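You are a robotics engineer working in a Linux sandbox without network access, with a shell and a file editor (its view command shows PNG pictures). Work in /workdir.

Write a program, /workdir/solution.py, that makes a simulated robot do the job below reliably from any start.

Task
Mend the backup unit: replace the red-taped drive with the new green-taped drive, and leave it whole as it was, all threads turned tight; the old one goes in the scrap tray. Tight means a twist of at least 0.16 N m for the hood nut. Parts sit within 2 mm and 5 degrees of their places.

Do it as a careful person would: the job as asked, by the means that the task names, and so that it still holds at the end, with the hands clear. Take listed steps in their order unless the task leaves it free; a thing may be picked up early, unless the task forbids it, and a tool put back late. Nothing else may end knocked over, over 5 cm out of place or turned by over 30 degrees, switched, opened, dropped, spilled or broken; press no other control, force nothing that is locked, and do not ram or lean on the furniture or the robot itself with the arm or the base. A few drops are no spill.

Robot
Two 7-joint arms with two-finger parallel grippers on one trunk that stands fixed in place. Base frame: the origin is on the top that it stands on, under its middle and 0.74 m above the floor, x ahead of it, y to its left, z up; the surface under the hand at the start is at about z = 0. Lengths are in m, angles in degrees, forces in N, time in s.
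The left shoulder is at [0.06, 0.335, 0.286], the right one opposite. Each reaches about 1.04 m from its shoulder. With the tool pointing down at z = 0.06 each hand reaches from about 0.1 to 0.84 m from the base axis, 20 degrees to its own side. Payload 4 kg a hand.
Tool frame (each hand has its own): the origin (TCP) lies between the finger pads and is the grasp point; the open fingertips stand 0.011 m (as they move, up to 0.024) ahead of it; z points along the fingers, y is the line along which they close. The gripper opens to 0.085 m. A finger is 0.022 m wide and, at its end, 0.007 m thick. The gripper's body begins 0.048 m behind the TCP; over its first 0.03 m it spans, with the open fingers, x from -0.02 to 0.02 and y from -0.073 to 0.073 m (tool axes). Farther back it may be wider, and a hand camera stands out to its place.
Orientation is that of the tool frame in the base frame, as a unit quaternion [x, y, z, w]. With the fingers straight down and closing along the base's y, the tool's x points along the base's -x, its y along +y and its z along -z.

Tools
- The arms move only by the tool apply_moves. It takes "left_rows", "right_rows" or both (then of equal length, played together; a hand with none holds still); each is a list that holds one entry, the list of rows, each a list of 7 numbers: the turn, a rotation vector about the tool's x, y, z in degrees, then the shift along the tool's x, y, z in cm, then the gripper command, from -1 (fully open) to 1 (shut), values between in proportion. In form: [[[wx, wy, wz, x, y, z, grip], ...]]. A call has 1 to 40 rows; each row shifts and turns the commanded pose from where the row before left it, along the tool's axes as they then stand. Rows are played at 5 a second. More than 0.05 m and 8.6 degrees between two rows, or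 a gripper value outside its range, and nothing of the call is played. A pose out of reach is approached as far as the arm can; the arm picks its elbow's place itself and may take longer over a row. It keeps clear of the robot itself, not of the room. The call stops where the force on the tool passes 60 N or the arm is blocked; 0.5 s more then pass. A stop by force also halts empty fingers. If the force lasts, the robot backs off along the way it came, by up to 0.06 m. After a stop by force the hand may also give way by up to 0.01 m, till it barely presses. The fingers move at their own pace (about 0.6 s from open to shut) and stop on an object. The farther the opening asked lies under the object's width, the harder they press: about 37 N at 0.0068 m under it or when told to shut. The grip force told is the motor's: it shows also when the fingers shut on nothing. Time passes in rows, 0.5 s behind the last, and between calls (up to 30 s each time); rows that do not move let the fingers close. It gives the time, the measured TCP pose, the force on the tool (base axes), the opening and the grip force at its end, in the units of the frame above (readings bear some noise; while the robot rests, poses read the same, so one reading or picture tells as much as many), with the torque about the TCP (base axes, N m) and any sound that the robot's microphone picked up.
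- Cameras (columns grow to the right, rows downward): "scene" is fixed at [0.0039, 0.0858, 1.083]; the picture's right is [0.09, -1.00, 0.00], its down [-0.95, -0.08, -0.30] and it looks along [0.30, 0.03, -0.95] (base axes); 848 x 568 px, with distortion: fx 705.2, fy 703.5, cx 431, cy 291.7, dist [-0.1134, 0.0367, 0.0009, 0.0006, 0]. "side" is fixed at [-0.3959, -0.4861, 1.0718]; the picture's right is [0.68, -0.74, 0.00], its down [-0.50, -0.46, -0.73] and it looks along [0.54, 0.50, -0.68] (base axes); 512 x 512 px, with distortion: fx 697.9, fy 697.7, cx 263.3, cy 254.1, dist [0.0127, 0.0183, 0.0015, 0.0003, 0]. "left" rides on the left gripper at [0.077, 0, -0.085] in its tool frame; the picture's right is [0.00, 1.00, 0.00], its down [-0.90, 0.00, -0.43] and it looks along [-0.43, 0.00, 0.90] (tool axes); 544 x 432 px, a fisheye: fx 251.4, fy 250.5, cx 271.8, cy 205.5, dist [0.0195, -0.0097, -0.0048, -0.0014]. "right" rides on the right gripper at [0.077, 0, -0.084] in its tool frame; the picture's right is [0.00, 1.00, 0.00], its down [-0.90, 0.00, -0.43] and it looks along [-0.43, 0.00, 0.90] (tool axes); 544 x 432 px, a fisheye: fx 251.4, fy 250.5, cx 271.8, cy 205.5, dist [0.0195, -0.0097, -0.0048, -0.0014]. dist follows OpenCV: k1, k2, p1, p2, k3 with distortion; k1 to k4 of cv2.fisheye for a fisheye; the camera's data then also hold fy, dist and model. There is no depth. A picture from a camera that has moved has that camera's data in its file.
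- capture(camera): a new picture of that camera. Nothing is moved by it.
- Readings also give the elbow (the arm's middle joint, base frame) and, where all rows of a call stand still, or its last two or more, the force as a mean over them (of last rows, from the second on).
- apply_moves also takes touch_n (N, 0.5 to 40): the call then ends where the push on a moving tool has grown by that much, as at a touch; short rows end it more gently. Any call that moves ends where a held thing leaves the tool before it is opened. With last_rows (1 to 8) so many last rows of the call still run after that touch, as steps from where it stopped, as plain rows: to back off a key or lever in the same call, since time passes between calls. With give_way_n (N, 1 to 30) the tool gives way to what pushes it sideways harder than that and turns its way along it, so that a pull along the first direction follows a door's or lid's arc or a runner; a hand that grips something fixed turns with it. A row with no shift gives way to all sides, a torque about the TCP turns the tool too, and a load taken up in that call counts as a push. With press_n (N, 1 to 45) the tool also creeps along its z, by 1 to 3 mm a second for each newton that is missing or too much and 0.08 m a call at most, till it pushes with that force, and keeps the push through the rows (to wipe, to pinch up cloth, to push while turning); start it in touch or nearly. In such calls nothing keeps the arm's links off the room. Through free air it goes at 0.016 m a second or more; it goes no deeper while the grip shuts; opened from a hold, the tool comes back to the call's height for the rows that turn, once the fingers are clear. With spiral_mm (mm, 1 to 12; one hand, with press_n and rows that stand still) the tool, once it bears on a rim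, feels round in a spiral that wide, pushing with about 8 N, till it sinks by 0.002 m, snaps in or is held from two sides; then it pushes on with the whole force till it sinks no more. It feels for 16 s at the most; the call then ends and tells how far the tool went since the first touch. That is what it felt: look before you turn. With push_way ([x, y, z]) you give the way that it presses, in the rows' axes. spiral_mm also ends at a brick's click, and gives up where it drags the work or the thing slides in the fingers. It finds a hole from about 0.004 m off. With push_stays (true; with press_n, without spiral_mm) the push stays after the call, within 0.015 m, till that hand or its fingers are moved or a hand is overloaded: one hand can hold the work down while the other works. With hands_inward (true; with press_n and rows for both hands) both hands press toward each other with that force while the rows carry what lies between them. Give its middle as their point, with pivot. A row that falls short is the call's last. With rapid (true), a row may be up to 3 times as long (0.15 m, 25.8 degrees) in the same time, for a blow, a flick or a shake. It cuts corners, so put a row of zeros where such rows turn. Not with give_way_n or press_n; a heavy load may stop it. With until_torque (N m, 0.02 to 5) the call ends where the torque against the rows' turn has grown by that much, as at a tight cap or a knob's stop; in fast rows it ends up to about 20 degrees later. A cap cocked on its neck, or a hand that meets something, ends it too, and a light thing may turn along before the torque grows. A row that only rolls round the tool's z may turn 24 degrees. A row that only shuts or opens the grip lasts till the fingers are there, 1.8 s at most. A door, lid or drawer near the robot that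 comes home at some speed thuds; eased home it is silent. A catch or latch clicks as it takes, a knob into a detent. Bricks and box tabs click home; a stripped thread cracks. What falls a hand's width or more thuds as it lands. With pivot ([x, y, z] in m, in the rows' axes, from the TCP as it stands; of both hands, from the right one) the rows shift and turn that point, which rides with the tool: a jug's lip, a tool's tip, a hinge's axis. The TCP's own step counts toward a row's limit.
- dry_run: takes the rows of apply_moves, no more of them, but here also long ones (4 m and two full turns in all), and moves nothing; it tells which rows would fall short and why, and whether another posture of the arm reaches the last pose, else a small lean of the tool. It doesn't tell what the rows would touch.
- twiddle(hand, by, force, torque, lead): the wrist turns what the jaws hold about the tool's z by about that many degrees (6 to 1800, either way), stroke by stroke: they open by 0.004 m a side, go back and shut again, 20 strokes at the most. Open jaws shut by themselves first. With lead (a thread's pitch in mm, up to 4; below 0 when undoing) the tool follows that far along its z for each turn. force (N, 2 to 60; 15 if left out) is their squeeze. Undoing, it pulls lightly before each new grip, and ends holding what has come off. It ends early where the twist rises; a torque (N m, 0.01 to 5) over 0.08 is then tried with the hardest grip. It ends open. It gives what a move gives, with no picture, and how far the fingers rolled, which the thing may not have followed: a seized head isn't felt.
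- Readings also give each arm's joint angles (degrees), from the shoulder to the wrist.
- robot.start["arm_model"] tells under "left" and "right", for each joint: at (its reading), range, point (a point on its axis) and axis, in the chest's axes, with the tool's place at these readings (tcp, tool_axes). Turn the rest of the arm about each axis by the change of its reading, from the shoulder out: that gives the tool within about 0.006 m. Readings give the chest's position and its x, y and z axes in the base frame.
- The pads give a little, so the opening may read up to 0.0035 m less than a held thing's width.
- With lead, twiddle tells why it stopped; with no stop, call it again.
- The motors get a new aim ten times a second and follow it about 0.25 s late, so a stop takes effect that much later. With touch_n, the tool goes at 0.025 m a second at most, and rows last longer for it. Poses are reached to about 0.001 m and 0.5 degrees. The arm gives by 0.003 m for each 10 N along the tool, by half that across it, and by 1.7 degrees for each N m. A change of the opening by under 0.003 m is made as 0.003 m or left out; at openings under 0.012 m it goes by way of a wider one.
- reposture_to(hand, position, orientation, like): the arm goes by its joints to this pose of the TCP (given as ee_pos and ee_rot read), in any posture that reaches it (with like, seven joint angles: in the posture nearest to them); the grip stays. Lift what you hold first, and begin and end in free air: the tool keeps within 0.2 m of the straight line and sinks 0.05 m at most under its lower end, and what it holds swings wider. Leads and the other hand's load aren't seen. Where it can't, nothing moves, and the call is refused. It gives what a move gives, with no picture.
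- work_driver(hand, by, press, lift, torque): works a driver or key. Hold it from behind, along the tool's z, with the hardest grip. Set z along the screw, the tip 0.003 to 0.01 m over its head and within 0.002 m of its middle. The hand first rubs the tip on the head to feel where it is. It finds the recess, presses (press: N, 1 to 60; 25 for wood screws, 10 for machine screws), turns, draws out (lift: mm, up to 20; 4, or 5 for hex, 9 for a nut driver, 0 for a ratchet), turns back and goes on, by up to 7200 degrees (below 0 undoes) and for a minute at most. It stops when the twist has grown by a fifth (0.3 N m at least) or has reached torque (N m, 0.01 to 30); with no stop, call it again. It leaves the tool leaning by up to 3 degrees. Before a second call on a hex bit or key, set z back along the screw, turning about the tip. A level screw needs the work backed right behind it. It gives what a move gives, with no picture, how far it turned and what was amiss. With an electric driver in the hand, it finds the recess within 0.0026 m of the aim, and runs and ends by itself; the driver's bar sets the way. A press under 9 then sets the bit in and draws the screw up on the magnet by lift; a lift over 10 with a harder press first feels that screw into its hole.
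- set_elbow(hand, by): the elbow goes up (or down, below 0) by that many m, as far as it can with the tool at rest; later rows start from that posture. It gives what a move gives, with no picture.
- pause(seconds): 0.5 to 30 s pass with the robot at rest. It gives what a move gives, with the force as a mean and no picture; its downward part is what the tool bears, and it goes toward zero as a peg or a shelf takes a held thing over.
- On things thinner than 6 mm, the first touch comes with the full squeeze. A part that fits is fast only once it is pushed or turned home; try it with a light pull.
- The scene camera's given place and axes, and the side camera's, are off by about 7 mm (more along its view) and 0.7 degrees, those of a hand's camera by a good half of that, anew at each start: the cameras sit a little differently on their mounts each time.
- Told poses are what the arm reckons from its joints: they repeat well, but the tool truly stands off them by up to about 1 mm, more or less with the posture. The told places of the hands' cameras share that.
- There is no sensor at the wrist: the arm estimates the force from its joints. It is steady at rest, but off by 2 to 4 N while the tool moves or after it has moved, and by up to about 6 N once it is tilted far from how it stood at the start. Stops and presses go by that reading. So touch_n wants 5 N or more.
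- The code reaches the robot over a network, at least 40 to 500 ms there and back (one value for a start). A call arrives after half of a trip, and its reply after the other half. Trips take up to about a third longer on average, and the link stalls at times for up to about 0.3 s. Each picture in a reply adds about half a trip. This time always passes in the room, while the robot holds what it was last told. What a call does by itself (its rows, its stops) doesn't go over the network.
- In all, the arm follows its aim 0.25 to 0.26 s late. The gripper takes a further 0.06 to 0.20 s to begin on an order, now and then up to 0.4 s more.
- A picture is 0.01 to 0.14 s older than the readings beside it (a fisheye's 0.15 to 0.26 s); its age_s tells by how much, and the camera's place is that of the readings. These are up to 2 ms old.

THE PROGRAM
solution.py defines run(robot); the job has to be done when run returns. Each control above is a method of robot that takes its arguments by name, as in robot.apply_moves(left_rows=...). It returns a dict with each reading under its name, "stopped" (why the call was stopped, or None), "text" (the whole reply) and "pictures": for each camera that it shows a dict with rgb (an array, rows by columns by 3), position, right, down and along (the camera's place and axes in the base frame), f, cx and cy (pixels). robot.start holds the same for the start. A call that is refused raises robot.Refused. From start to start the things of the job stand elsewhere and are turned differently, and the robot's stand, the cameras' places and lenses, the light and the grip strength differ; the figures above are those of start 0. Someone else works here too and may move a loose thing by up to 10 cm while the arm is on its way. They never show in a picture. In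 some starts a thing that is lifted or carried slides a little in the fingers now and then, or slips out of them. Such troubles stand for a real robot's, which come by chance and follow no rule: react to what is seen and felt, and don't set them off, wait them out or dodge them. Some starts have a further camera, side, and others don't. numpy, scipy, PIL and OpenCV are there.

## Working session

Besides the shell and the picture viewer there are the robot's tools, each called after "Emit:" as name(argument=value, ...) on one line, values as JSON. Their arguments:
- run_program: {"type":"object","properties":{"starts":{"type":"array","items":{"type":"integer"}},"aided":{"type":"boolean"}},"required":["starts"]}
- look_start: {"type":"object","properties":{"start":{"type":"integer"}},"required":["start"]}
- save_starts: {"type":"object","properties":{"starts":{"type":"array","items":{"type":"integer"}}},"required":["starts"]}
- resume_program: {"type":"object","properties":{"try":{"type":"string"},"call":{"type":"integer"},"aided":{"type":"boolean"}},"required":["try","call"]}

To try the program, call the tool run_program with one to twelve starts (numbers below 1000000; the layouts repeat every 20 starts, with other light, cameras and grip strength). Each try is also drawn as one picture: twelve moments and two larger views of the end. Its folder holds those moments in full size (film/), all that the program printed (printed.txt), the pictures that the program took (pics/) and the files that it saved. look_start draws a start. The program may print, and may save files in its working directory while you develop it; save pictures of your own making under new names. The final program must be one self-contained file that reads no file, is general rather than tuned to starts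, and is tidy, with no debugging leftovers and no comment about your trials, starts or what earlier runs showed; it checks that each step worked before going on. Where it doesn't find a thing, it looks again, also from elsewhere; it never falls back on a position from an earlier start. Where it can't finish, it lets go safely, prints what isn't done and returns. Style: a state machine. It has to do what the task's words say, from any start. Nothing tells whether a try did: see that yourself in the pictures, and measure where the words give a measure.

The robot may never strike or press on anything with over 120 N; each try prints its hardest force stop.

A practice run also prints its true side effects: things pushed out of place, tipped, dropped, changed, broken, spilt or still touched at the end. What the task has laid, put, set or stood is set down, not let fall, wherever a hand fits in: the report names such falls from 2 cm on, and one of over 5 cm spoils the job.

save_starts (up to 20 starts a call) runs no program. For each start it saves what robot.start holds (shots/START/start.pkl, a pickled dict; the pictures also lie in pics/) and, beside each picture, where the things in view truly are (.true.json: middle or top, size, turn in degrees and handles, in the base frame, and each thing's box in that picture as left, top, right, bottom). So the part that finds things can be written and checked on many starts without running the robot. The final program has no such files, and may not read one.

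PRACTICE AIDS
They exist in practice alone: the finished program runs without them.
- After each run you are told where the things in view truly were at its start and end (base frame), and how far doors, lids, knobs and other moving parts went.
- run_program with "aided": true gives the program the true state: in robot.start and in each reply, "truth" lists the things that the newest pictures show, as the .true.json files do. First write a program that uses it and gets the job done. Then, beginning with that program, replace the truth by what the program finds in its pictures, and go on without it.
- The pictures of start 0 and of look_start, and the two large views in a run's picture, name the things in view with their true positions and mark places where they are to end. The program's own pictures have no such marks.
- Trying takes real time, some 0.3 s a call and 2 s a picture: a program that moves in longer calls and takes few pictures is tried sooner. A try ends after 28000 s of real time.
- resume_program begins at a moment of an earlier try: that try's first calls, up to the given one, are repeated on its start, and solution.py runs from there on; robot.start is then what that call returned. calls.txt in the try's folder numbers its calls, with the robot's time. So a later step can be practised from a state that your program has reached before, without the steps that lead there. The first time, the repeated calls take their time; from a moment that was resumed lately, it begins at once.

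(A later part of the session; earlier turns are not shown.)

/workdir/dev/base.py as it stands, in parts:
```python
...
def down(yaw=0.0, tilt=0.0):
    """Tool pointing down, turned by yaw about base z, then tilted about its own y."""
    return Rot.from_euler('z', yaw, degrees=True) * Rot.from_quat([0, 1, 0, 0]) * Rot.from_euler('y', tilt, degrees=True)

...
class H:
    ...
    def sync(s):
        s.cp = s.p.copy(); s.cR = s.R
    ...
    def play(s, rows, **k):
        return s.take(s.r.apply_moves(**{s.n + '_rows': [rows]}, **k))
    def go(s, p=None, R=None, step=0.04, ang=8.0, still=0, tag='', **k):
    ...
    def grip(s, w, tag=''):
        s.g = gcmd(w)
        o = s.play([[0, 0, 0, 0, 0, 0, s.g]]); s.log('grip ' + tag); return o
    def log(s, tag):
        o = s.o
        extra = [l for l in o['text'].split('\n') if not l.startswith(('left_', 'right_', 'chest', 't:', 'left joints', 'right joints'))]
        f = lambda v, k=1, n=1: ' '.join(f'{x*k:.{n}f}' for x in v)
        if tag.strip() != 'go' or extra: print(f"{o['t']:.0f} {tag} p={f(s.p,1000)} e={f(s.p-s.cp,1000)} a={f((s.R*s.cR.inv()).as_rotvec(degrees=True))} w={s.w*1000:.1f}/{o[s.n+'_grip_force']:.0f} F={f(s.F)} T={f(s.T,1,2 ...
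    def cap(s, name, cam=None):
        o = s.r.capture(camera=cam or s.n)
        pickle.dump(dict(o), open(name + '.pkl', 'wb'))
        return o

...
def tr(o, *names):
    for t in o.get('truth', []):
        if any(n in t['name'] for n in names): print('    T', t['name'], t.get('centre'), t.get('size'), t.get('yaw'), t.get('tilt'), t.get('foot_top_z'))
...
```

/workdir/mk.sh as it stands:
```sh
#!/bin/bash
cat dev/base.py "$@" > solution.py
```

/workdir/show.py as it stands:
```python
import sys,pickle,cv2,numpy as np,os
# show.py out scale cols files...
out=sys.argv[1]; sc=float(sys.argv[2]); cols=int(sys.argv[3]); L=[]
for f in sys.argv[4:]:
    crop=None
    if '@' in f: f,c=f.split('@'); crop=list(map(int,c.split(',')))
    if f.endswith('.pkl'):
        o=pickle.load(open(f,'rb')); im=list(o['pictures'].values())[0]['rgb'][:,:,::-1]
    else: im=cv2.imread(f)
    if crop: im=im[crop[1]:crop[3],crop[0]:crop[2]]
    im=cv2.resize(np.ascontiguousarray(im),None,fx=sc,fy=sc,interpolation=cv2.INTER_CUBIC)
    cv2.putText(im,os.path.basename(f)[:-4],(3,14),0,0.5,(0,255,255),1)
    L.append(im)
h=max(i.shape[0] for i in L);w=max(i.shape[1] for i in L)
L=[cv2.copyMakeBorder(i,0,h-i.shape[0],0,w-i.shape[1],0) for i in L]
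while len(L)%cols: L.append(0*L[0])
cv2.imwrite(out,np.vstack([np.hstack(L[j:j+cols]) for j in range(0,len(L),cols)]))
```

Emit:
resume_program(try="005_start0", call=145, aided=true)

```text
start 0: the program ran to its end; ended at 491 s after 68 calls; force stops 0; side effects: none; picture: runs/006_start0/film.png
truly, at the start (base frame, m): black hood middle [0.29, 0.15, 0.123], turned -90.0 degrees; green-taped drive middle [0.325, 0.0, 0.058], turned -90.0 degrees; hood nut middle [0.29, 0.216, 0.141], turned -90.0 degrees; hood nut middle [0.29, 0.084, 0.141], turned -90.0 degrees; scrap top [0.325, -0.135, 0.012], turned -90.0 degrees; rumpled work t-shirt middle [0.592, -0.057, 0.044], its own corners (two of the hem, then the upper outer ends) [[0.498, -0.065, 0.003], [0.602, -0.039, 0.002], [0.511, -0.186, 0.012], [0.523, 0.002, 0.001]], the middle of its top edge [0.702, -0.089, 0.005], 12% lying open; drive leaflet middle [0.624, 0.362, 0.133], turned -93.0 degrees; backup unit case middle [0.29, 0.15, 0.077], turned -90.0 degrees; teal work board middle [0.345, 0.15, 0.019], turned -90.0 degrees; scrap tray middle [0.325, -0.135, 0.026], turned -90.0 degrees
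truly, at the end (base frame, m): clamp bar middle [0.442, -0.019, 0.013], turned -90.0 degrees; black hood middle [0.42, 0.151, 0.045], turned -90.0 degrees; blue-taped drive middle [0.29, 0.195, 0.07], turned -90.0 degrees; blue-taped drive middle [0.29, 0.165, 0.07], turned -90.0 degrees; blue-taped drive middle [0.29, 0.105, 0.07], turned -90.0 degrees; green-taped drive middle [0.291, 0.135, 0.071], turned -90.0 degrees; hood nut middle [0.432, -0.129, 0.016], turned 113.0 degrees; hood nut middle [0.43, -0.179, 0.016], turned -124.0 degrees; red-taped drive middle [0.317, -0.129, 0.017], turned 45.0 degrees; scrap top [0.325, -0.135, 0.012], turned -90.0 degrees; backup unit case middle [0.29, 0.15, 0.077], turned -90.0 degrees; teal work board middle [0.345, 0.15, 0.019], turned -90.0 degrees; scrap tray middle [0.325, -0.135, 0.026], turned -90.0 degrees; rumpled work t-shirt middle [0.592, -0.057, 0.044], its own corners (two of the hem, then the upper outer ends) [[0.498, -0.065, 0.003], [0.602, -0.039, 0.002], [0.511, -0.186, 0.012], [0.523, 0.002, 0.001]], the middle of its top edge [0.702, -0.089, 0.005], 12% lying open; drive leaflet middle [0.624, 0.362, 0.133], turned -93.0 degrees
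 -0.8 T=0.34 0.30 0.09 hardest press of base, trunk or arm so far: 71 N | stops so far: 3 | stopped in row 10 (right hand): the force on the tool changed by as much as was asked; the commanded pose now 
    T green-taped drive [0.29, 0.135, 0.133] [0.01, 0.07, 0.1] -90.0 1 [0.083, 0.183]
476 go push p=289.6 135.5 176.9 e=0.3 0.1 -0.5 a=0.1 0.1 0.0 w=70.0/37 F=0.6 0.4 -0.5 T=0.22 0.06 0.14 hardest press of base, trunk or arm so far: 71 N | stops so far: 3
477 go push p=289.5 135.2 176.1 e=0.2 -0.2 -0.3 a=0.3 -0.0 0.2 w=70.0/36 F=1.3 2.0 -1.1 T=0.27 0.21 0.17 hardest press of base, trunk or arm so far: 71 N | stops so far: 3
478 go push p=289.6 135.5 174.7 e=0.3 0.1 -0.7 a=0.2 -0.0 0.0 w=70.0/36 F=0.9 -0.5 -0.4 T=0.32 0.08 0.24 hardest press of base, trunk or arm so far: 71 N | stops so far: 3
480 go push p=289.6 135.6 174.4 e=0.3 0.2 0.0 a=0.0 0.0 0.0 w=70.0/37 F=1.0 -0.8 0.0 T=0.29 0.08 0.24 hardest press of base, trunk or arm so far: 71 N | stops so far: 3
481 go push p=289.7 135.6 172.9 e=0.4 0.2 -0.5 a=0.2 -0.0 0.0 w=70.0/37 F=0.5 -0.4 0.1 T=0.19 0.14 0.26 hardest press of base, trunk or arm so far: 71 N | stops so far: 3
482 go push p=289.7 135.6 172.4 e=0.4 0.2 0.0 a=0.0 0.0 0.0 w=70.0/37 F=0.1 -0.5 0.0 T=0.56 0.04 0.33 hardest press of base, trunk or arm so far: 71 N | stops so far: 3
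484 go push p=289.6 135.5 171.1 e=0.3 0.1 -0.3 a=0.0 0.0 0.0 w=70.0/37 F=0.8 -0.1 -0.4 T=0.14 0.15 0.20 hardest press of base, trunk or arm so far: 71 N | stops so far: 3
485 go push p=289.5 135.5 171.0 e=0.2 0.1 0.6 a=0.0 0.0 0.0 w=70.0/37 F=0.9 -0.1 -0.5 T=0.13 0.16 0.20 hardest press of base, trunk or arm so far: 71 N | stops so far: 3
486 go push p=289.6 135.6 169.6 e=0.3 0.2 0.2 a=0.0 0.0 0.0 w=70.0/36 F=1.3 -0.2 -0.1 T=0.17 0.17 0.25 hardest press of base, trunk or arm so far: 71 N | stops so far: 3
488 go push p=289.6 135.3 168.1 e=0.3 -0.1 -0.3 a=0.0 0.0 0.0 w=70.0/36 F=2.0 -0.9 -0.1 T=0.22 0.26 0.28 hardest press of base, trunk or arm so far: 71 N | stops so far: 3
    T green-taped drive [0.29, 0.135, 0.123] [0.01, 0.07, 0.1] -90.0 1 [0.072, 0.173]
489 grip  p=289.6 135.3 168.3 e=0.3 -0.1 -0.1 a=0.0 0.0 0.0 w=85.2/0 F=1.8 -1.1 1.0 T=0.18 0.25 0.27 hardest press of base, trunk or arm so far: 71 N | stops so far: 3
490 go  p=290.5 135.0 200.4 e=0.5 0.0 0.4 a=0.4 0.2 0.2 w=85.2/0 F=0.4 0.2 -0.7 T=0.02 0.08 0.05 hardest press of base, trunk or arm so far: 71 N | stops so far: 3
    T green-taped drive [0.291, 0.135, 0.071] [0.01, 0.07, 0.1] -90.0 0 [0.021, 0.121]
```

```bash
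cd /workdir; R=$(ls -d runs/* | tail -1); echo $R; head -32 $R/printed.txt | cut -c1-150; python3 show.py a.png 1.15 3 $R/t1.pkl $R/t1s.pkl $R/s0.pkl $R/s1.pkl $R/g0.pkl $R/g2.pkl
```

```text
runs/006_start0
404 go tilt p=344.8 -159.7 198.6 e=-0.2 0.3 -1.4 a=0.3 0.0 -0.0 w=70.0/37 F=-0.8 2.3 1.3 T=-0.59 0.10 -0.20 
[-34.4, 40.1, -15.0, 132.4, -61.6, 65.2, 167.4] [0.2799, -0.4868, 0.6088]
406 go low p=329.8 -162.7 104.3 e=4.8 2.3 29.3 a=-0.6 -0.7 0.8 w=70.0/37 F=-0.5 2.2 0.9 T=-0.49 0.07 0.06 the right upper arm leant on something, up t
[-45.7, 61.2, -28.3, 132.5, -57.8, 43.2, 175.8] [0.3119, -0.5971, 0.4909]
408 go touch p=328.0 -158.9 102.9 e=3.0 6.1 62.9 a=-1.2 -0.8 1.4 w=70.0/37 F=-0.3 3.1 1.3 T=-0.48 -0.08 0.06 the right upper arm leant on something, u
    T red-taped drive [0.327, -0.117, 0.086] [0.01, 0.07, 0.1] -85.0 68 [0.062, 0.109]
    T scrap tray [0.325, -0.135, 0.026] [0.16, 0.125, 0.035] -90.0 0 [0.008, 0.043]
410 grip  p=328.0 -158.8 102.7 e=0.0 0.1 -0.2 a=-0.2 -0.0 0.1 w=80.0/0 F=0.1 1.5 1.4 T=-0.25 -0.04 0.11 the right upper arm leant on something, up to 
    T red-taped drive [0.317, -0.129, 0.017] [0.01, 0.07, 0.1] 50.0 90 [0.012, 0.022]
    T scrap tray [0.325, -0.135, 0.026] [0.16, 0.125, 0.035] -90.0 0 [0.008, 0.043]
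411 go  p=326.1 -154.2 114.6 e=-8.9 10.8 -85.4 a=-1.6 -1.5 3.0 w=80.0/0 F=-0.5 0.9 0.8 T=-0.24 -0.12 -0.15 the right upper arm leant on something, up 
415 go up p=325.6 -60.5 220.0 e=0.6 -0.5 0.0 a=0.2 0.1 0.1 w=80.0/0 F=0.9 0.1 -0.1 T=-0.08 -0.03 0.17 the right upper arm leant on something, up to 10
[43.0, 15.1, -2.5, 106.1, 0.4, 58.7, 44.4] [0.1429, -0.2591, 0.692]
416 grip  p=325.3 -60.3 220.5 e=0.3 -0.3 0.5 a=0.3 0.0 0.1 w=85.2/0 F=0.7 0.0 -0.4 T=-0.03 -0.03 0.14 hardest press of base, trunk or arm so far: 71 N
418 go  p=289.3 58.1 179.8 e=-0.7 0.1 -0.2 a=0.1 0.1 0.2 w=85.2/0 F=0.4 -1.9 0.1 T=0.33 0.05 0.13 hardest press of base, trunk or arm so far: 71 N | s
419 go  p=288.9 94.7 160.3 e=-1.1 -0.3 0.3 a=0.2 0.1 0.2 w=85.2/0 F=-0.3 -1.2 1.0 T=0.24 -0.04 0.13 hardest press of base, trunk or arm so far: 71 N |
421 go  p=324.4 -50.8 170.5 e=-0.6 -0.8 0.5 a=0.5 0.0 -0.0 w=85.2/0 F=1.0 -1.0 0.5 T=0.09 0.19 0.22 hardest press of base, trunk or arm so far: 71 N |
422 go  p=324.5 -0.2 150.0 e=-0.5 -0.2 0.0 a=0.1 0.1 0.2 w=85.2/0 F=0.8 -0.8 -0.4 T=0.10 0.01 0.06 hardest press of base, trunk or arm so far: 71 N | 
424 go at green p=324.1 -0.1 102.9 e=-0.9 -0.1 -0.1 a=0.3 0.2 0.1 w=85.2/0 F=0.6 -0.8 1.4 T=0.06 0.21 0.22 hardest press of base, trunk or arm so far:
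426 grip  p=324.6 0.0 103.6 e=-0.4 0.0 0.6 a=0.4 0.1 0.1 w=70.0/37 F=0.9 -0.2 0.5 T=-0.04 0.20 0.15 hardest press of base, trunk or arm so far: 71 N |
    T green-taped drive [0.325, 0.0, 0.058] [0.01, 0.07, 0.1] -90.0 0 [0.008, 0.108]
428 go lift p=324.7 -1.0 160.1 e=-0.3 -1.0 0.1 a=0.2 0.1 0.1 w=70.0/37 F=0.8 -1.1 -0.2 T=0.21 0.12 0.03 hardest press of base, trunk or arm so far: 71
430 go  p=324.7 -0.7 260.6 e=-0.3 -0.7 0.6 a=0.4 0.1 0.2 w=70.0/37 F=1.4 -1.8 -1.2 T=0.31 0.26 -0.05 hardest press of base, trunk or arm so far: 71 N 
431 go  p=289.4 134.7 261.0 e=-0.6 -0.3 1.0 a=0.4 0.1 0.2 w=70.0/37 F=0.3 -0.1 -0.3 T=0.03 -0.08 0.08 hardest press of base, trunk or arm so far: 71 N
432 go  p=289.5 134.4 201.4 e=-0.5 -0.6 1.4 a=0.4 0.1 -0.0 w=70.0/36 F=1.0 -1.7 0.1 T=0.30 0.20 0.07 hardest press of base, trunk or arm so far: 71 N 
    T green-taped drive [0.289, 0.134, 0.156] [0.01, 0.07, 0.1] -90.0 0 [0.105, 0.206]
434 go  p=288.9 134.3 201.3 e=-1.1 -0.7 1.3 a=0.2 0.1 0.1 w=70.0/37 F=0.6 -1.0 0.0 T=0.23 0.12 0.09 hardest press of base, trunk or arm so far: 71 N |
438 go try (0, 0) p=289.5 134.9 151.9 e=-0.5 -0.1 1.9 a=0.4 -0.1 0.1 w=70.0/37 F=1.8 -0.3 -1.2 T=0.07 0.26 0.23 hardest press of base, trunk or arm so
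440 go  p=289.6 134.8 200.1 e=-0.4 -0.2 0.1 a=-0.2 -0.0 0.1 w=70.0/37 F=0.0 -0.2 -1.2 T=-0.07 0.01 -0.03 hardest press of base, trunk or arm so far: 7
440 go  p=289.5 136.9 200.0 e=-0.5 0.4 0.0 a=-0.1 0.1 0.1 w=70.0/37 F=0.6 -1.8 -1.3 T=0.24 0.01 0.02 hardest press of base, trunk or arm so far: 71 N 
445 go try (0, 1.5) p=290.0 136.1 150.1 e=0.0 -0.4 0.1 a=-0.2 -0.0 0.1 w=70.0/36 F=0.8 -0.4 -1.1 T=0.10 0.00 0.13 hardest press of base, trunk or arm 
446 go  p=289.6 137.4 200.7 e=-0.4 0.9 0.7 a=-0.1 0.1 0.1 w=70.0/37 F=-0.3 -1.9 0.4 T=0.27 -0.15 -0.06 hardest press of base, trunk or arm so far: 71 
```

View /workdir/a.png

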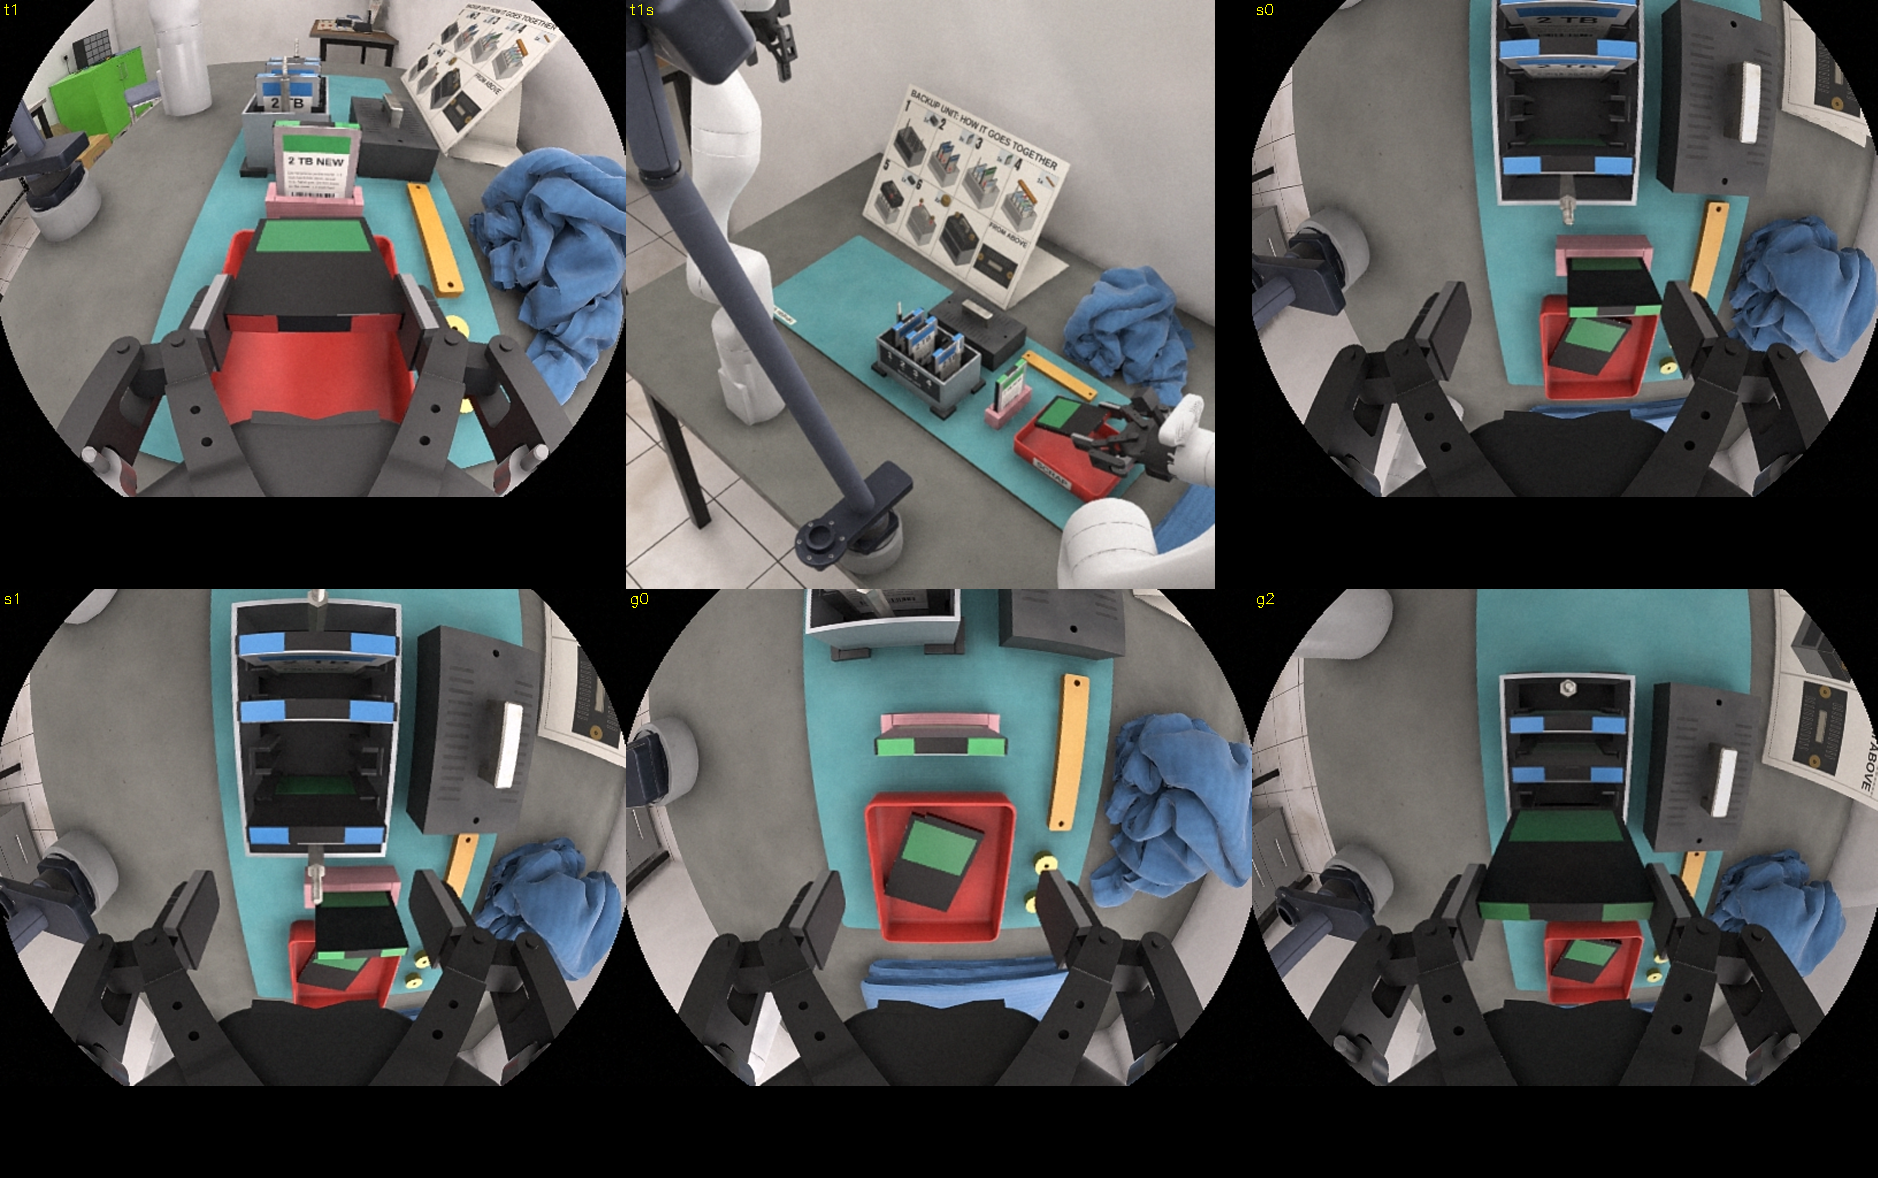

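```bash
cd /workdir; R=runs/006_start0; grep -E "try|go in|heard" $R/printed.txt | sed 's/hardest press.*N |//' | cut -c1-170; ls $R/film; python3 show.py a.png 0.75 3 $R/film/01* $R/film/02* $R/film/03* shots/2/pics/000_scene.png shots/11/pics/000_scene.png shots/14/pics/000_scene.png
```

```text
438 go try (0, 0) p=289.5 134.9 151.9 e=-0.5 -0.1 1.9 a=0.4 -0.1 0.1 w=70.0/37 F=1.8 -0.3 -1.2 T=0.07 0.26 0.23  stops so far: 3
445 go try (0, 1.5) p=290.0 136.1 150.1 e=0.0 -0.4 0.1 a=-0.2 -0.0 0.1 w=70.0/36 F=0.8 -0.4 -1.1 T=0.10 0.00 0.13  stops so far: 3
450 go try (0, 3) p=289.6 139.0 180.5 e=-0.4 1.0 30.5 a=-0.2 -0.0 0.1 w=70.0/36 F=1.1 -1.3 1.2 T=0.18 0.18 0.15  stops so far: 3 | stopped in row 10 (right hand): the for
454 go try (0, -3) p=290.3 132.2 180.5 e=0.3 0.2 30.5 a=0.2 0.1 -0.4 w=70.0/37 F=0.0 -1.4 0.9 T=0.16 0.11 0.18  stops so far: 3 | stopped in row 9 (right hand): the force
459 go try (1.5, 0) p=290.8 134.5 179.1 e=-0.7 -0.5 29.1 a=0.2 0.1 0.2 w=70.0/36 F=0.6 -0.7 -0.3 T=0.15 0.09 0.06  stops so far: 3 | stopped in row 9 (right hand): the fo
464 go try (3, 0) p=293.3 135.1 180.5 e=0.3 0.1 30.5 a=-0.4 0.1 0.2 w=70.0/36 F=0.7 -0.4 0.6 T=0.09 0.12 0.22  stops so far: 3 | stopped in row 9 (right hand): the force 
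469 go try (0, 4.5) p=290.1 139.3 180.2 e=0.1 -0.2 30.2 a=-0.0 0.2 0.2 w=70.0/36 F=0.4 -1.4 0.2 T=0.19 0.15 0.19  stops so far: 3 | stopped in row 9 (right hand): the for
474 go in p=289.3 135.4 178.4 e=-0.7 0.4 73.4 a=0.0 -0.3 -0.3 w=70.0/36 F=1.8 -2.0 -0.8 T=0.34 0.30 0.09  stops so far: 3 | stopped in row 10 (right hand): the force on t
00_318s.png
01_337s.png
02_337s.png
03_355s.png
04_375s.png
05_398s.png
06_398s.png
07_419s.png
08_445s.png
09_469s.png
10_469s.png
11_491s.png
```

View /workdir/a.png

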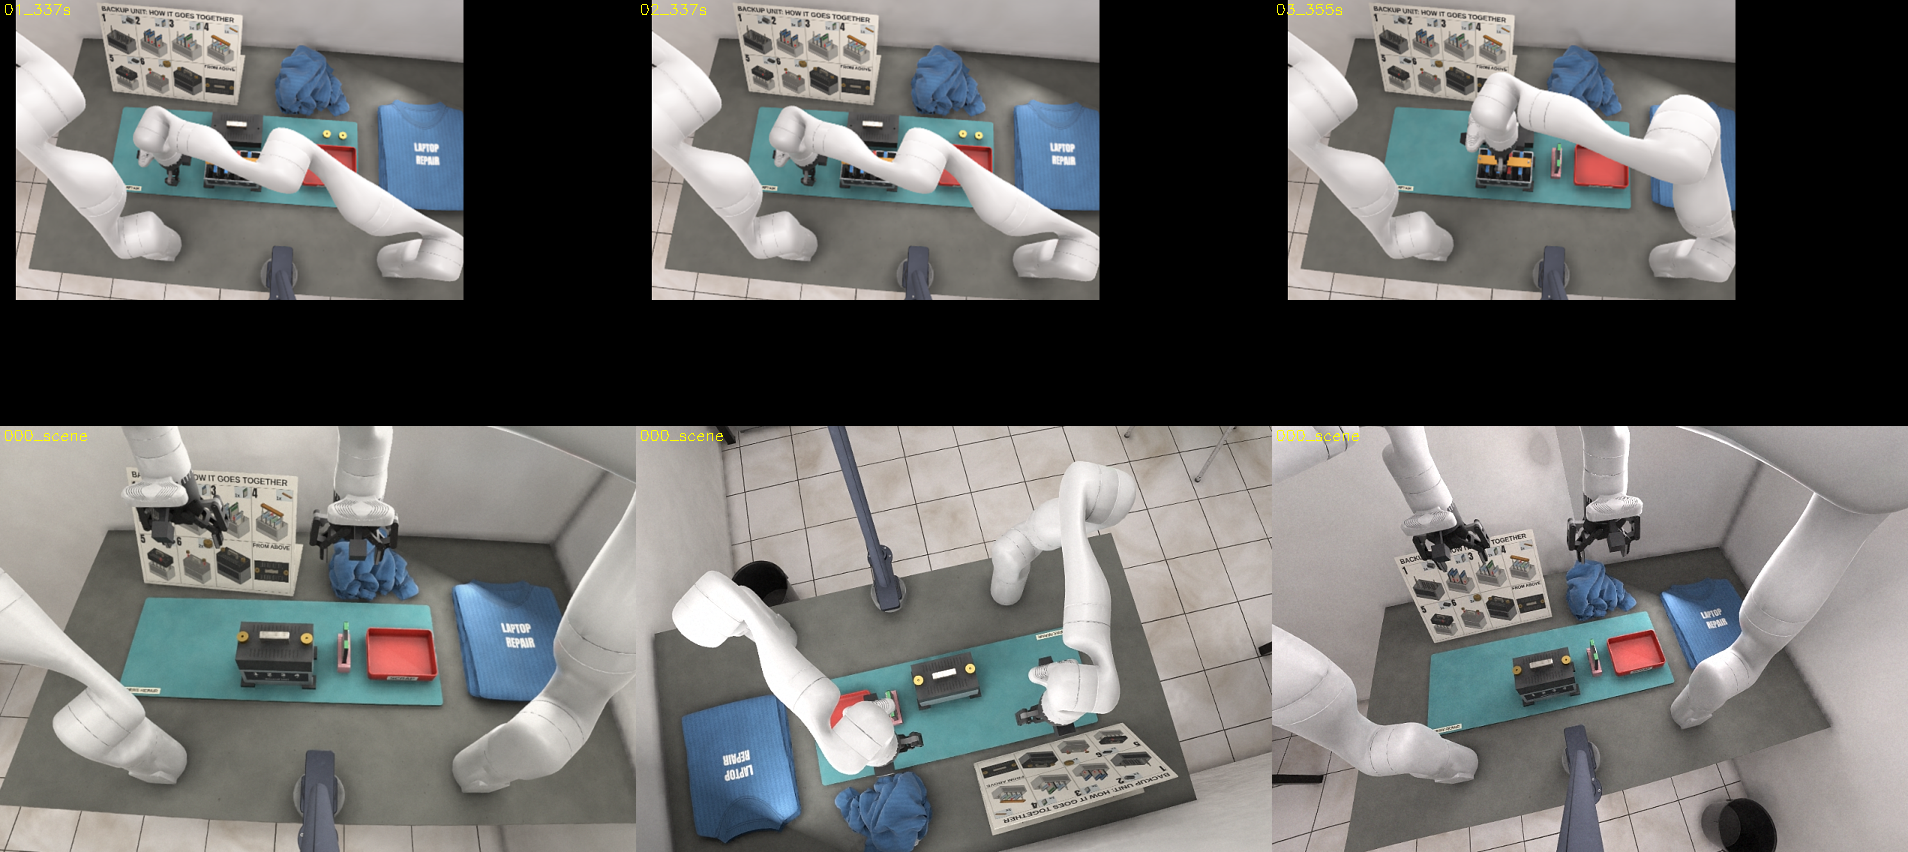

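```bash
cd /workdir; cat >> dev/base.py <<'E'
def path(A, poses, tag='', **k):
    rows = []
    for p, R in poses:
        rows += A.rows(np.array(p), R); A.cp = np.array(p); A.cR = R
    o = A.play(rows, **k); A.log('path ' + tag)
    if o['stopped']: A.sync()
    return o
E
cat > dev/e6.py <<'E'
def run(robot):
    A = H(robot, 'right', 1.0); c = np.array([0.29, 0.15]); y = c[1]-0.015
    A.go([c[0], y, 0.26], down(-90))
    B = np.array([0.325, -0.135+0.05, 0.012]); L = 0.095
    def tcp(f):
        f = np.radians(f); return B + [0, -L*np.sin(f)+0.005*np.cos(f), L*np.cos(f)+0.005*np.sin(f)]
    f0 = 22
    A.go([0.325, -0.13, 0.26]); A.go(tcp(f0)+[0,0,0.012], down(-90, f0), tag='tilt'); print(A.o['right_joint angles'], A.o['right_elbow'])
    A.go(tcp(f0)-[0,0,0.005], step=0.002, touch_n=5, tag='touch'); tr(A.cap('t1'), 'red-', 'tray')
    A.grip(0.0685)
    for f1 in (32, 45, 60, 72, 80):
        fs = np.linspace(f0, f1, 5)[1:]
        path(A, [(tcp(f), down(-90, 22*(80-f)/58)) for f in fs], tag=str(f1)); f0 = f1
        tr(A.cap('t%d' % f1), 'red-', 'tray')
    print(A.o['right_joint angles'], A.o['right_elbow'])
    A.grip(0.079); tr(A.cap('t2'), 'red-', 'tray')
    A.go([0.325, -0.16, 0.17], down(-90)); A.grip(0.085); tr(A.cap('t3'), 'red-', 'tray')
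    A.go([0.325, 0, 0.15]); A.go([0.325, 0, 0.103], step=0.01); A.grip(0)
    A.go([0.325, 0, 0.16], step=0.01); A.go([0.325, 0, 0.26]); A.go([c[0], y, 0.26]); A.go([c[0], y, 0.19])
    A.go([c[0], y, 0.125], step=0.004, touch_n=12, tag='in')
    A.go([c[0], y, 0.105], step=0.002, touch_n=6, tag='in2'); tr(A.cap('g4'), 'green')
    for i in range(10):
        A.go(A.cp - [0, 0, 0.0012], still=2, tag='push')
        if A.F[2] > 20: break
    tr(A.cap('g5'), 'green')
    A.grip(0.085); A.go([c[0], y, 0.2], down(-90)); tr(A.cap('g6'), 'green')
    # bar
    A.grip(0.04); A.go([0.442, -0.019, 0.2]); A.go([0.442, -0.019, 0.06]); A.go([0.442, -0.019, 0.0335], step=0.01, tag='at bar'); A.grip(0)
    A.go([0.442, -0.019, 0.19]); A.go([c[0], c[1], 0.19]); tr(A.cap('b0'), 'bar')
    for d in [(0, 0), (0, 1), (0, 2), (0,-1), (0, -2), (1, 0), (2, 0), (-1, 0), (-2, 0)]:
        p = np.array([c[0]+d[0]/1000, c[1]+d[1]/1000, 0.177])
        A.go(p, down(-90)); A.go([p[0], p[1], 0.15], step=0.003, touch_n=6, tag=f'try {d}')
        A.go(p, down(-90), step=0.01)
    A.go([c[0], c[1], 0.177]); tr(A.cap('b1'), 'bar')
E
./mk.sh dev/e6.py
```

```text
(no output)
```

Emit:
resume_program(try="005_start0", call=145, aided=true)

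```text
start 0: the program ran to its end; ended at 514 s after 82 calls; force stops 0; side effects: bu bar is still touched; picture: runs/007_start0/film.png
truly, at the start (base frame, m): black hood middle [0.29, 0.15, 0.123], turned -90.0 degrees; green-taped drive middle [0.325, 0.0, 0.058], turned -90.0 degrees; hood nut middle [0.29, 0.216, 0.141], turned -90.0 degrees; hood nut middle [0.29, 0.084, 0.141], turned -90.0 degrees; scrap top [0.325, -0.135, 0.012], turned -90.0 degrees; rumpled work t-shirt middle [0.592, -0.057, 0.044], its own corners (two of the hem, then the upper outer ends) [[0.498, -0.065, 0.003], [0.602, -0.039, 0.002], [0.511, -0.186, 0.012], [0.523, 0.002, 0.001]], the middle of its top edge [0.702, -0.089, 0.005], 12% lying open; drive leaflet middle [0.624, 0.362, 0.133], turned -93.0 degrees; backup unit case middle [0.29, 0.15, 0.077], turned -90.0 degrees; teal work board middle [0.345, 0.15, 0.019], turned -90.0 degrees; scrap tray middle [0.325, -0.135, 0.026], turned -90.0 degrees
truly, at the end (base frame, m): clamp bar middle [0.29, 0.15, 0.157], turned -90.0 degrees; black hood middle [0.42, 0.151, 0.045], turned -90.0 degrees; blue-taped drive middle [0.291, 0.195, 0.07], turned -90.0 degrees; blue-taped drive middle [0.291, 0.165, 0.07], turned -90.0 degrees; blue-taped drive middle [0.29, 0.105, 0.07], turned -90.0 degrees; green-taped drive middle [0.291, 0.135, 0.07], turned -90.0 degrees; hood nut middle [0.432, -0.129, 0.016], turned 113.0 degrees; hood nut middle [0.43, -0.179, 0.016], turned -124.0 degrees; red-taped drive middle [0.325, -0.134, 0.017], turned 70.0 degrees; scrap top [0.325, -0.135, 0.012], turned -90.0 degrees; backup unit case middle [0.291, 0.15, 0.077], turned -90.0 degrees; teal work board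 middle [0.345, 0.15, 0.019], turned -90.0 degrees; scrap tray middle [0.325, -0.135, 0.026], turned -90.0 degrees; rumpled work t-shirt middle [0.592, -0.057, 0.044], its own corners (two of the hem, then the upper outer ends) [[0.498, -0.065, 0.003], [0.602, -0.039, 0.002], [0.511, -0.186, 0.012], [0.523, 0.002, 0.001]], the middle of its top edge [0.702, -0.089, 0.005], 12% lying open; drive leaflet middle [0.624, 0.362, 0.133], turned -93.0 degrees
135.7 115.4 e=0.0 0.2 6.9 a=0.0 0.0 0.0 w=70.0/37 F=-1.5 -4.9 14.3 T=0.01 0.16 0.19 
453 go push p=290.7 135.7 115.4 e=0.0 0.2 8.1 a=0.0 0.0 0.0 w=70.0/37 F=-1.7 -5.5 16.2 T=0.01 0.17 0.22 
454 go push p=290.8 135.8 115.3 e=0.1 0.3 9.2 a=0.2 -0.0 0.0 w=70.0/37 F=-1.9 -6.1 18.0 T=-0.02 0.17 0.22 
456 go push p=290.8 135.8 114.4 e=0.1 0.3 9.5 a=0.2 -0.0 0.0 w=70.0/37 F=-2.2 -6.9 18.6 T=0.17 0.17 0.21 heard: snap
457 go push p=290.8 135.8 114.4 e=0.1 0.3 10.7 a=0.2 -0.1 0.0 w=70.0/37 F=-1.9 -7.1 19.9 T=0.14 0.19 0.25 
    T green-taped drive [0.291, 0.136, 0.07] [0.01, 0.07, 0.1] -90.0 0 [0.02, 0.12]
459 grip  p=290.7 135.4 114.3 e=0.0 -0.1 10.6 a=0.2 -0.1 0.0 w=85.2/0 F=0.6 -0.8 0.8 T=0.14 0.14 0.23 
    T green-taped drive [0.291, 0.135, 0.07] [0.01, 0.07, 0.1] -90.0 0 [0.02, 0.12]
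462 grip  p=290.1 135.5 199.8 e=0.1 0.5 -0.2 a=-0.2 0.3 0.2 w=40.4/0 F=0.8 -0.3 0.2 T=0.06 0.18 -0.10 
467 go at bar p=441.9 -18.6 32.4 e=-0.1 0.4 -1.1 a=-0.2 0.4 0.2 w=40.4/0 F=0.4 -0.4 0.6 T=0.01 0.00 0.25 
468 grip  p=441.8 -18.6 32.9 e=-0.2 0.4 -0.6 a=-0.2 0.3 0.2 w=24.0/37 F=0.2 -1.4 2.0 T=0.14 0.09 0.25 
    T clamp bar [0.29, 0.15, 0.169] [0.146, 0.024, 0.01] -90.0 0 [0.164, 0.175]
476 go try (0, 0) p=290.3 150.0 149.7 e=0.3 0.0 -0.3 a=-0.0 0.2 0.3 w=24.0/37 F=1.1 -0.5 0.2 T=0.17 0.15 0.25 
480 go try (0, 1) p=290.1 151.1 149.9 e=0.1 0.1 -0.1 a=-0.0 0.2 -0.2 w=24.0/37 F=0.5 -0.5 0.0 T=-0.01 0.24 0.21 
485 go try (0, 2) p=290.4 151.5 150.4 e=0.4 -0.5 0.4 a=-0.1 0.1 -0.2 w=24.0/36 F=1.2 -5.2 1.4 T=0.19 0.35 0.23 
490 go try (0, -1) p=290.0 150.2 149.4 e=0.0 1.2 -0.6 a=0.0 -0.3 0.2 w=24.0/37 F=1.7 -0.1 1.3 T=0.21 0.12 0.13 
494 go try (0, -2) p=289.7 147.9 170.1 e=-0.3 -0.1 20.1 a=-0.1 0.2 0.2 w=24.0/36 F=0.9 -0.8 2.2 T=0.16 0.29 0.14 stopped in row 5 (right hand): the force on the tool changed by as much as was asked; the commanded pose now l
498 go try (1, 0) p=291.0 150.0 150.1 e=0.0 0.0 0.1 a=0.3 -0.2 -0.2 w=24.0/37 F=-0.3 -0.3 0.7 T=0.21 -0.09 0.22 
503 go try (2, 0) p=291.3 150.3 149.8 e=-0.7 0.3 -0.2 a=-0.2 0.1 -0.1 w=24.0/37 F=-2.4 -0.9 0.5 T=0.20 0.09 0.23 
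508 go try (-1, 0) p=289.8 149.9 150.9 e=0.8 -0.1 0.9 a=0.4 -0.1 -0.2 w=24.0/37 F=0.7 2.3 2.6 T=0.28 0.04 0.15 
512 go try (-2, 0) p=287.9 149.8 170.0 e=-0.1 -0.2 20.0 a=-0.2 -0.0 0.4 w=24.0/37 F=0.7 -0.6 1.5 T=0.14 0.13 0.08 stopped in row 5 (right hand): the force on the tool changed by as much as was asked; the commanded pose now l
    T clamp bar [0.29, 0.15, 0.157] [0.146, 0.024, 0.01] -90.0 0 [0.152, 0.162]
```

```bash
cd /workdir; R=$(ls -d runs/* | tail -1); echo $R; head -32 $R/printed.txt | cut -c1-130; tail -2 $R/calls.txt
```

```text
runs/007_start0
403 go tilt p=325.6 -115.9 112.9 e=0.6 0.1 -1.1 a=0.3 -0.1 0.1 w=70.0/36 F=1.1 -0.4 -0.1 T=-0.08 0.28 0.21 
[-2.3, 22.9, -28.0, 133.1, -29.8, 20.0, 94.6] [0.2198, -0.3419, 0.675]
405 go touch p=324.8 -115.8 102.1 e=-0.2 0.2 5.1 a=0.3 -0.1 0.1 w=70.0/37 F=0.1 0.2 1.4 T=-0.11 0.14 0.14 stopped in row 8 (right 
    T red-taped drive [0.325, -0.098, 0.06] [0.01, 0.07, 0.1] -90.0 22 [0.012, 0.108]
    T scrap tray [0.325, -0.135, 0.026] [0.16, 0.125, 0.035] -90.0 0 [0.008, 0.043]
407 grip  p=324.9 -115.8 101.9 e=0.1 0.0 -0.2 a=0.0 0.0 -0.1 w=69.2/0 F=0.7 0.4 0.6 T=-0.13 0.18 0.14 
409 path 32 p=325.5 -130.8 95.4 e=0.5 0.3 0.2 a=0.1 0.1 0.0 w=69.2/0 F=0.3 0.1 0.3 T=-0.09 0.13 0.15 
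    T red-taped drive [0.325, -0.134, 0.017] [0.01, 0.07, 0.1] 65.0 90 [0.012, 0.022]
    T scrap tray [0.325, -0.135, 0.026] [0.16, 0.125, 0.035] -90.0 0 [0.008, 0.043]
411 path 45 p=325.8 -147.8 82.0 e=0.8 0.8 -0.7 a=0.0 -0.2 -0.1 w=69.2/0 F=1.7 -1.2 0.4 T=0.04 0.28 0.29 
    T red-taped drive [0.325, -0.134, 0.017] [0.01, 0.07, 0.1] 65.0 90 [0.012, 0.022]
    T scrap tray [0.325, -0.135, 0.026] [0.16, 0.125, 0.035] -90.0 0 [0.008, 0.043]
413 path 60 p=324.9 -164.3 63.3 e=-0.1 0.5 -0.5 a=0.2 0.0 -0.2 w=69.2/0 F=0.4 -0.1 -0.6 T=0.01 0.09 0.11 
    T red-taped drive [0.325, -0.134, 0.017] [0.01, 0.07, 0.1] 65.0 90 [0.012, 0.022]
    T scrap tray [0.325, -0.135, 0.026] [0.16, 0.125, 0.035] -90.0 0 [0.008, 0.043]
414 path 72 p=325.3 -173.7 45.8 e=0.3 0.1 -0.3 a=-0.1 0.0 -0.3 w=69.2/0 F=0.6 -0.1 0.2 T=-0.01 0.03 0.16 
    T red-taped drive [0.325, -0.134, 0.017] [0.01, 0.07, 0.1] 65.0 90 [0.012, 0.022]
    T scrap tray [0.325, -0.135, 0.026] [0.16, 0.125, 0.035] -90.0 0 [0.008, 0.043]
416 path 80 p=324.9 -176.8 36.3 e=-0.1 0.9 2.9 a=-0.2 0.5 -0.2 w=70.0/3 F=-0.3 0.1 8.4 T=0.00 0.40 0.10 
    T red-taped drive [0.325, -0.134, 0.017] [0.01, 0.07, 0.1] 34.0 90 [0.012, 0.022]
    T scrap tray [0.325, -0.135, 0.025] [0.16, 0.125, 0.035] -90.0 0 [0.008, 0.043]
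[33.6, 31.0, 5.3, 132.1, -9.4, 17.7, 69.8] [0.2439, -0.214, 0.646]
419 grip  p=325.2 -177.2 36.7 e=0.2 0.5 3.3 a=-0.1 0.9 -0.2 w=79.2/0 F=1.0 0.0 0.1 T=-0.14 0.08 0.14 
    T red-taped drive [0.325, -0.134, 0.017] [0.01, 0.07, 0.1] 71.0 90 [0.012, 0.022]
    T scrap tray [0.325, -0.135, 0.026] [0.16, 0.125, 0.035] -90.0 0 [0.008, 0.043]
422 grip  p=325.1 -160.0 169.5 e=0.1 0.0 -0.5 a=0.2 0.0 -0.2 w=85.2/0 F=1.3 -1.2 0.0 T=0.15 0.10 -0.04 
    T red-taped drive [0.325, -0.134, 0.017] [0.01, 0.07, 0.1] 71.0 90 [0.012, 0.022]
    T scrap tray [0.325, -0.135, 0.026] [0.16, 0.125, 0.035] -90.0 0 [0.008, 0.043]
428 grip  p=326.1 0.0 102.7 e=1.1 0.0 -0.3 a=0.1 -0.1 -0.3 w=70.0/37 F=0.5 -0.4 -0.2 T=0.16 0.03 0.19 
436 go in p=290.8 136.0 177.3 e=0.8 1.0 52.3 a=0.3 0.0 -0.2 w=70.0/37 F=0.3 1.4 -0.9 T=-0.12 0.11 0.01 stopped in row 7 (right han
443 go in2 p=290.7 135.5 115.7 e=0.7 0.5 10.7 a=-0.2 -0.1 -0.2 w=70.0/37 F=0.4 -1.0 1.6 T=0.14 0.11 0.24 stopped in row 33 (right 
    T green-taped drive [0.291, 0.135, 0.071] [0.01, 0.07, 0.1] -90.0 1 [0.021, 0.121]
226 514.0 s apply_moves
227 514.3 s capture
```

```bash
cd /workdir; python3 - <<'E'
s=open('dev/e6.py').read()
s=s[:s.index("    A.go([0.325, 0, 0.15])")].replace("    A.grip(0.0685)\n","").replace("'red-', 'tray'","'red-'")
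s+="    tr(A.cap('t4'), 'tray')\n"
open('dev/e7.py','w').write(s)
E
./mk.sh dev/e7.py
```

```text
(no output)
```

Emit:
resume_program(try="005_start0", call=145, aided=true)

```text
start 0: the program ran to its end; ended at 421 s after 21 calls; force stops 0; side effects: none; picture: runs/008_start0/film.png
truly, at the start (base frame, m): black hood middle [0.29, 0.15, 0.123], turned -90.0 degrees; green-taped drive middle [0.325, 0.0, 0.058], turned -90.0 degrees; hood nut middle [0.29, 0.216, 0.141], turned -90.0 degrees; hood nut middle [0.29, 0.084, 0.141], turned -90.0 degrees; scrap top [0.325, -0.135, 0.012], turned -90.0 degrees; rumpled work t-shirt middle [0.592, -0.057, 0.044], its own corners (two of the hem, then the upper outer ends) [[0.498, -0.065, 0.003], [0.602, -0.039, 0.002], [0.511, -0.186, 0.012], [0.523, 0.002, 0.001]], the middle of its top edge [0.702, -0.089, 0.005], 12% lying open; drive leaflet middle [0.624, 0.362, 0.133], turned -93.0 degrees; backup unit case middle [0.29, 0.15, 0.077], turned -90.0 degrees; teal work board middle [0.345, 0.15, 0.019], turned -90.0 degrees; scrap tray middle [0.325, -0.135, 0.026], turned -90.0 degrees
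truly, at the end (base frame, m): clamp bar middle [0.442, -0.019, 0.013], turned -90.0 degrees; black hood middle [0.42, 0.151, 0.045], turned -90.0 degrees; blue-taped drive middle [0.29, 0.195, 0.07], turned -90.0 degrees; blue-taped drive middle [0.29, 0.165, 0.07], turned -90.0 degrees; blue-taped drive middle [0.29, 0.105, 0.07], turned -90.0 degrees; green-taped drive middle [0.325, 0.0, 0.058], turned -90.0 degrees; hood nut middle [0.432, -0.129, 0.016], turned 113.0 degrees; hood nut middle [0.43, -0.179, 0.016], turned -124.0 degrees; red-taped drive middle [0.326, -0.145, 0.017], turned 74.0 degrees; scrap top [0.325, -0.135, 0.012], turned -90.0 degrees; scrap tray middle [0.325, -0.135, 0.026], turned -90.0 degrees; rumpled work t-shirt middle [0.592, -0.057, 0.044], its own corners (two of the hem, then the upper outer ends) [[0.498, -0.065, 0.003], [0.602, -0.039, 0.002], [0.511, -0.186, 0.012], [0.523, 0.002, 0.001]], the middle of its top edge [0.702, -0.089, 0.005], 12% lying open; folded work t-shirt middle [0.394, -0.439, 0.029], turned -89.0 degrees; folded work t-shirt middle [0.411, -0.434, 0.009], turned -91.0 degrees; backup unit case middle [0.29, 0.15, 0.077], turned -90.0 degrees; teal work board middle [0.345, 0.15, 0.019], turned -90.0 degrees
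403 go tilt p=325.6 -115.7 113.4 e=0.6 0.3 -0.6 a=0.3 -0.1 0.1 w=70.0/36 F=0.4 -0.6 0.1 T=-0.11 0.15 0.13 
[-2.0, 22.7, -27.6, 133.0, -30.1, 20.2, 94.9] [0.2188, -0.3419, 0.675]
405 go touch p=324.9 -115.7 102.0 e=-0.1 0.3 5.0 a=0.3 -0.1 0.1 w=70.0/37 F=0.2 0.2 1.6 T=-0.16 0.10 0.19 stopped in row 8 (right hand): the force on the tool changed by as much as was asked; the commanded pose now l
    T red-taped drive [0.325, -0.098, 0.06] [0.01, 0.07, 0.1] -90.0 22 [0.012, 0.108]
407 path 32 p=326.0 -130.0 97.6 e=1.0 1.1 2.4 a=0.7 -0.1 -0.3 w=70.0/37 F=-0.6 0.0 6.8 T=0.10 0.00 0.19 
    T red-taped drive [0.326, -0.11, 0.058] [0.01, 0.07, 0.1] -90.0 29 [0.012, 0.104]
409 path 45 p=326.1 -148.3 84.4 e=1.1 0.3 1.7 a=0.6 -0.0 -0.3 w=70.0/38 F=1.4 0.7 5.1 T=0.15 0.28 0.21 
    T red-taped drive [0.326, -0.122, 0.05] [0.01, 0.07, 0.1] -90.0 45 [0.012, 0.089]
411 path 60 p=325.9 -164.1 65.1 e=0.9 0.7 1.3 a=0.6 -0.2 -0.3 w=70.0/37 F=0.6 0.3 3.4 T=0.39 0.09 0.26 
    T red-taped drive [0.326, -0.134, 0.039] [0.01, 0.07, 0.1] -90.0 63 [0.012, 0.067]
413 path 72 p=325.3 -173.6 47.5 e=0.3 0.2 1.4 a=0.8 -0.1 -0.3 w=70.0/37 F=1.5 0.5 4.0 T=0.36 0.29 0.19 
    T red-taped drive [0.326, -0.141, 0.028] [0.01, 0.07, 0.1] -90.0 76 [0.012, 0.045]
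415 path 80 p=325.4 -176.9 34.4 e=0.4 0.8 1.0 a=0.5 -0.2 -0.2 w=70.0/36 F=0.4 -0.3 3.0 T=0.41 0.07 0.23 
    T red-taped drive [0.326, -0.145, 0.021] [0.01, 0.07, 0.1] -90.0 85 [0.012, 0.03]
[32.7, 31.1, 4.5, 132.9, -10.0, 16.0, 70.6] [0.2462, -0.2171, 0.6461]
417 grip  p=325.1 -177.3 34.1 e=0.1 0.4 0.7 a=0.6 -0.1 -0.2 w=79.2/0 F=0.7 -0.6 -0.4 T=0.06 0.05 0.22 
    T red-taped drive [0.326, -0.145, 0.017] [0.01, 0.07, 0.1] 74.0 90 [0.012, 0.022]
420 grip  p=324.9 -160.0 169.1 e=-0.1 0.0 -0.9 a=0.1 -0.1 -0.2 w=85.2/0 F=0.9 -1.0 1.3 T=0.25 0.19 0.02 
    T red-taped drive [0.326, -0.145, 0.017] [0.01, 0.07, 0.1] 74.0 90 [0.012, 0.022]
    T scrap tray [0.325, -0.135, 0.026] [0.16, 0.125, 0.035] -90.0 0 [0.008, 0.043]
```

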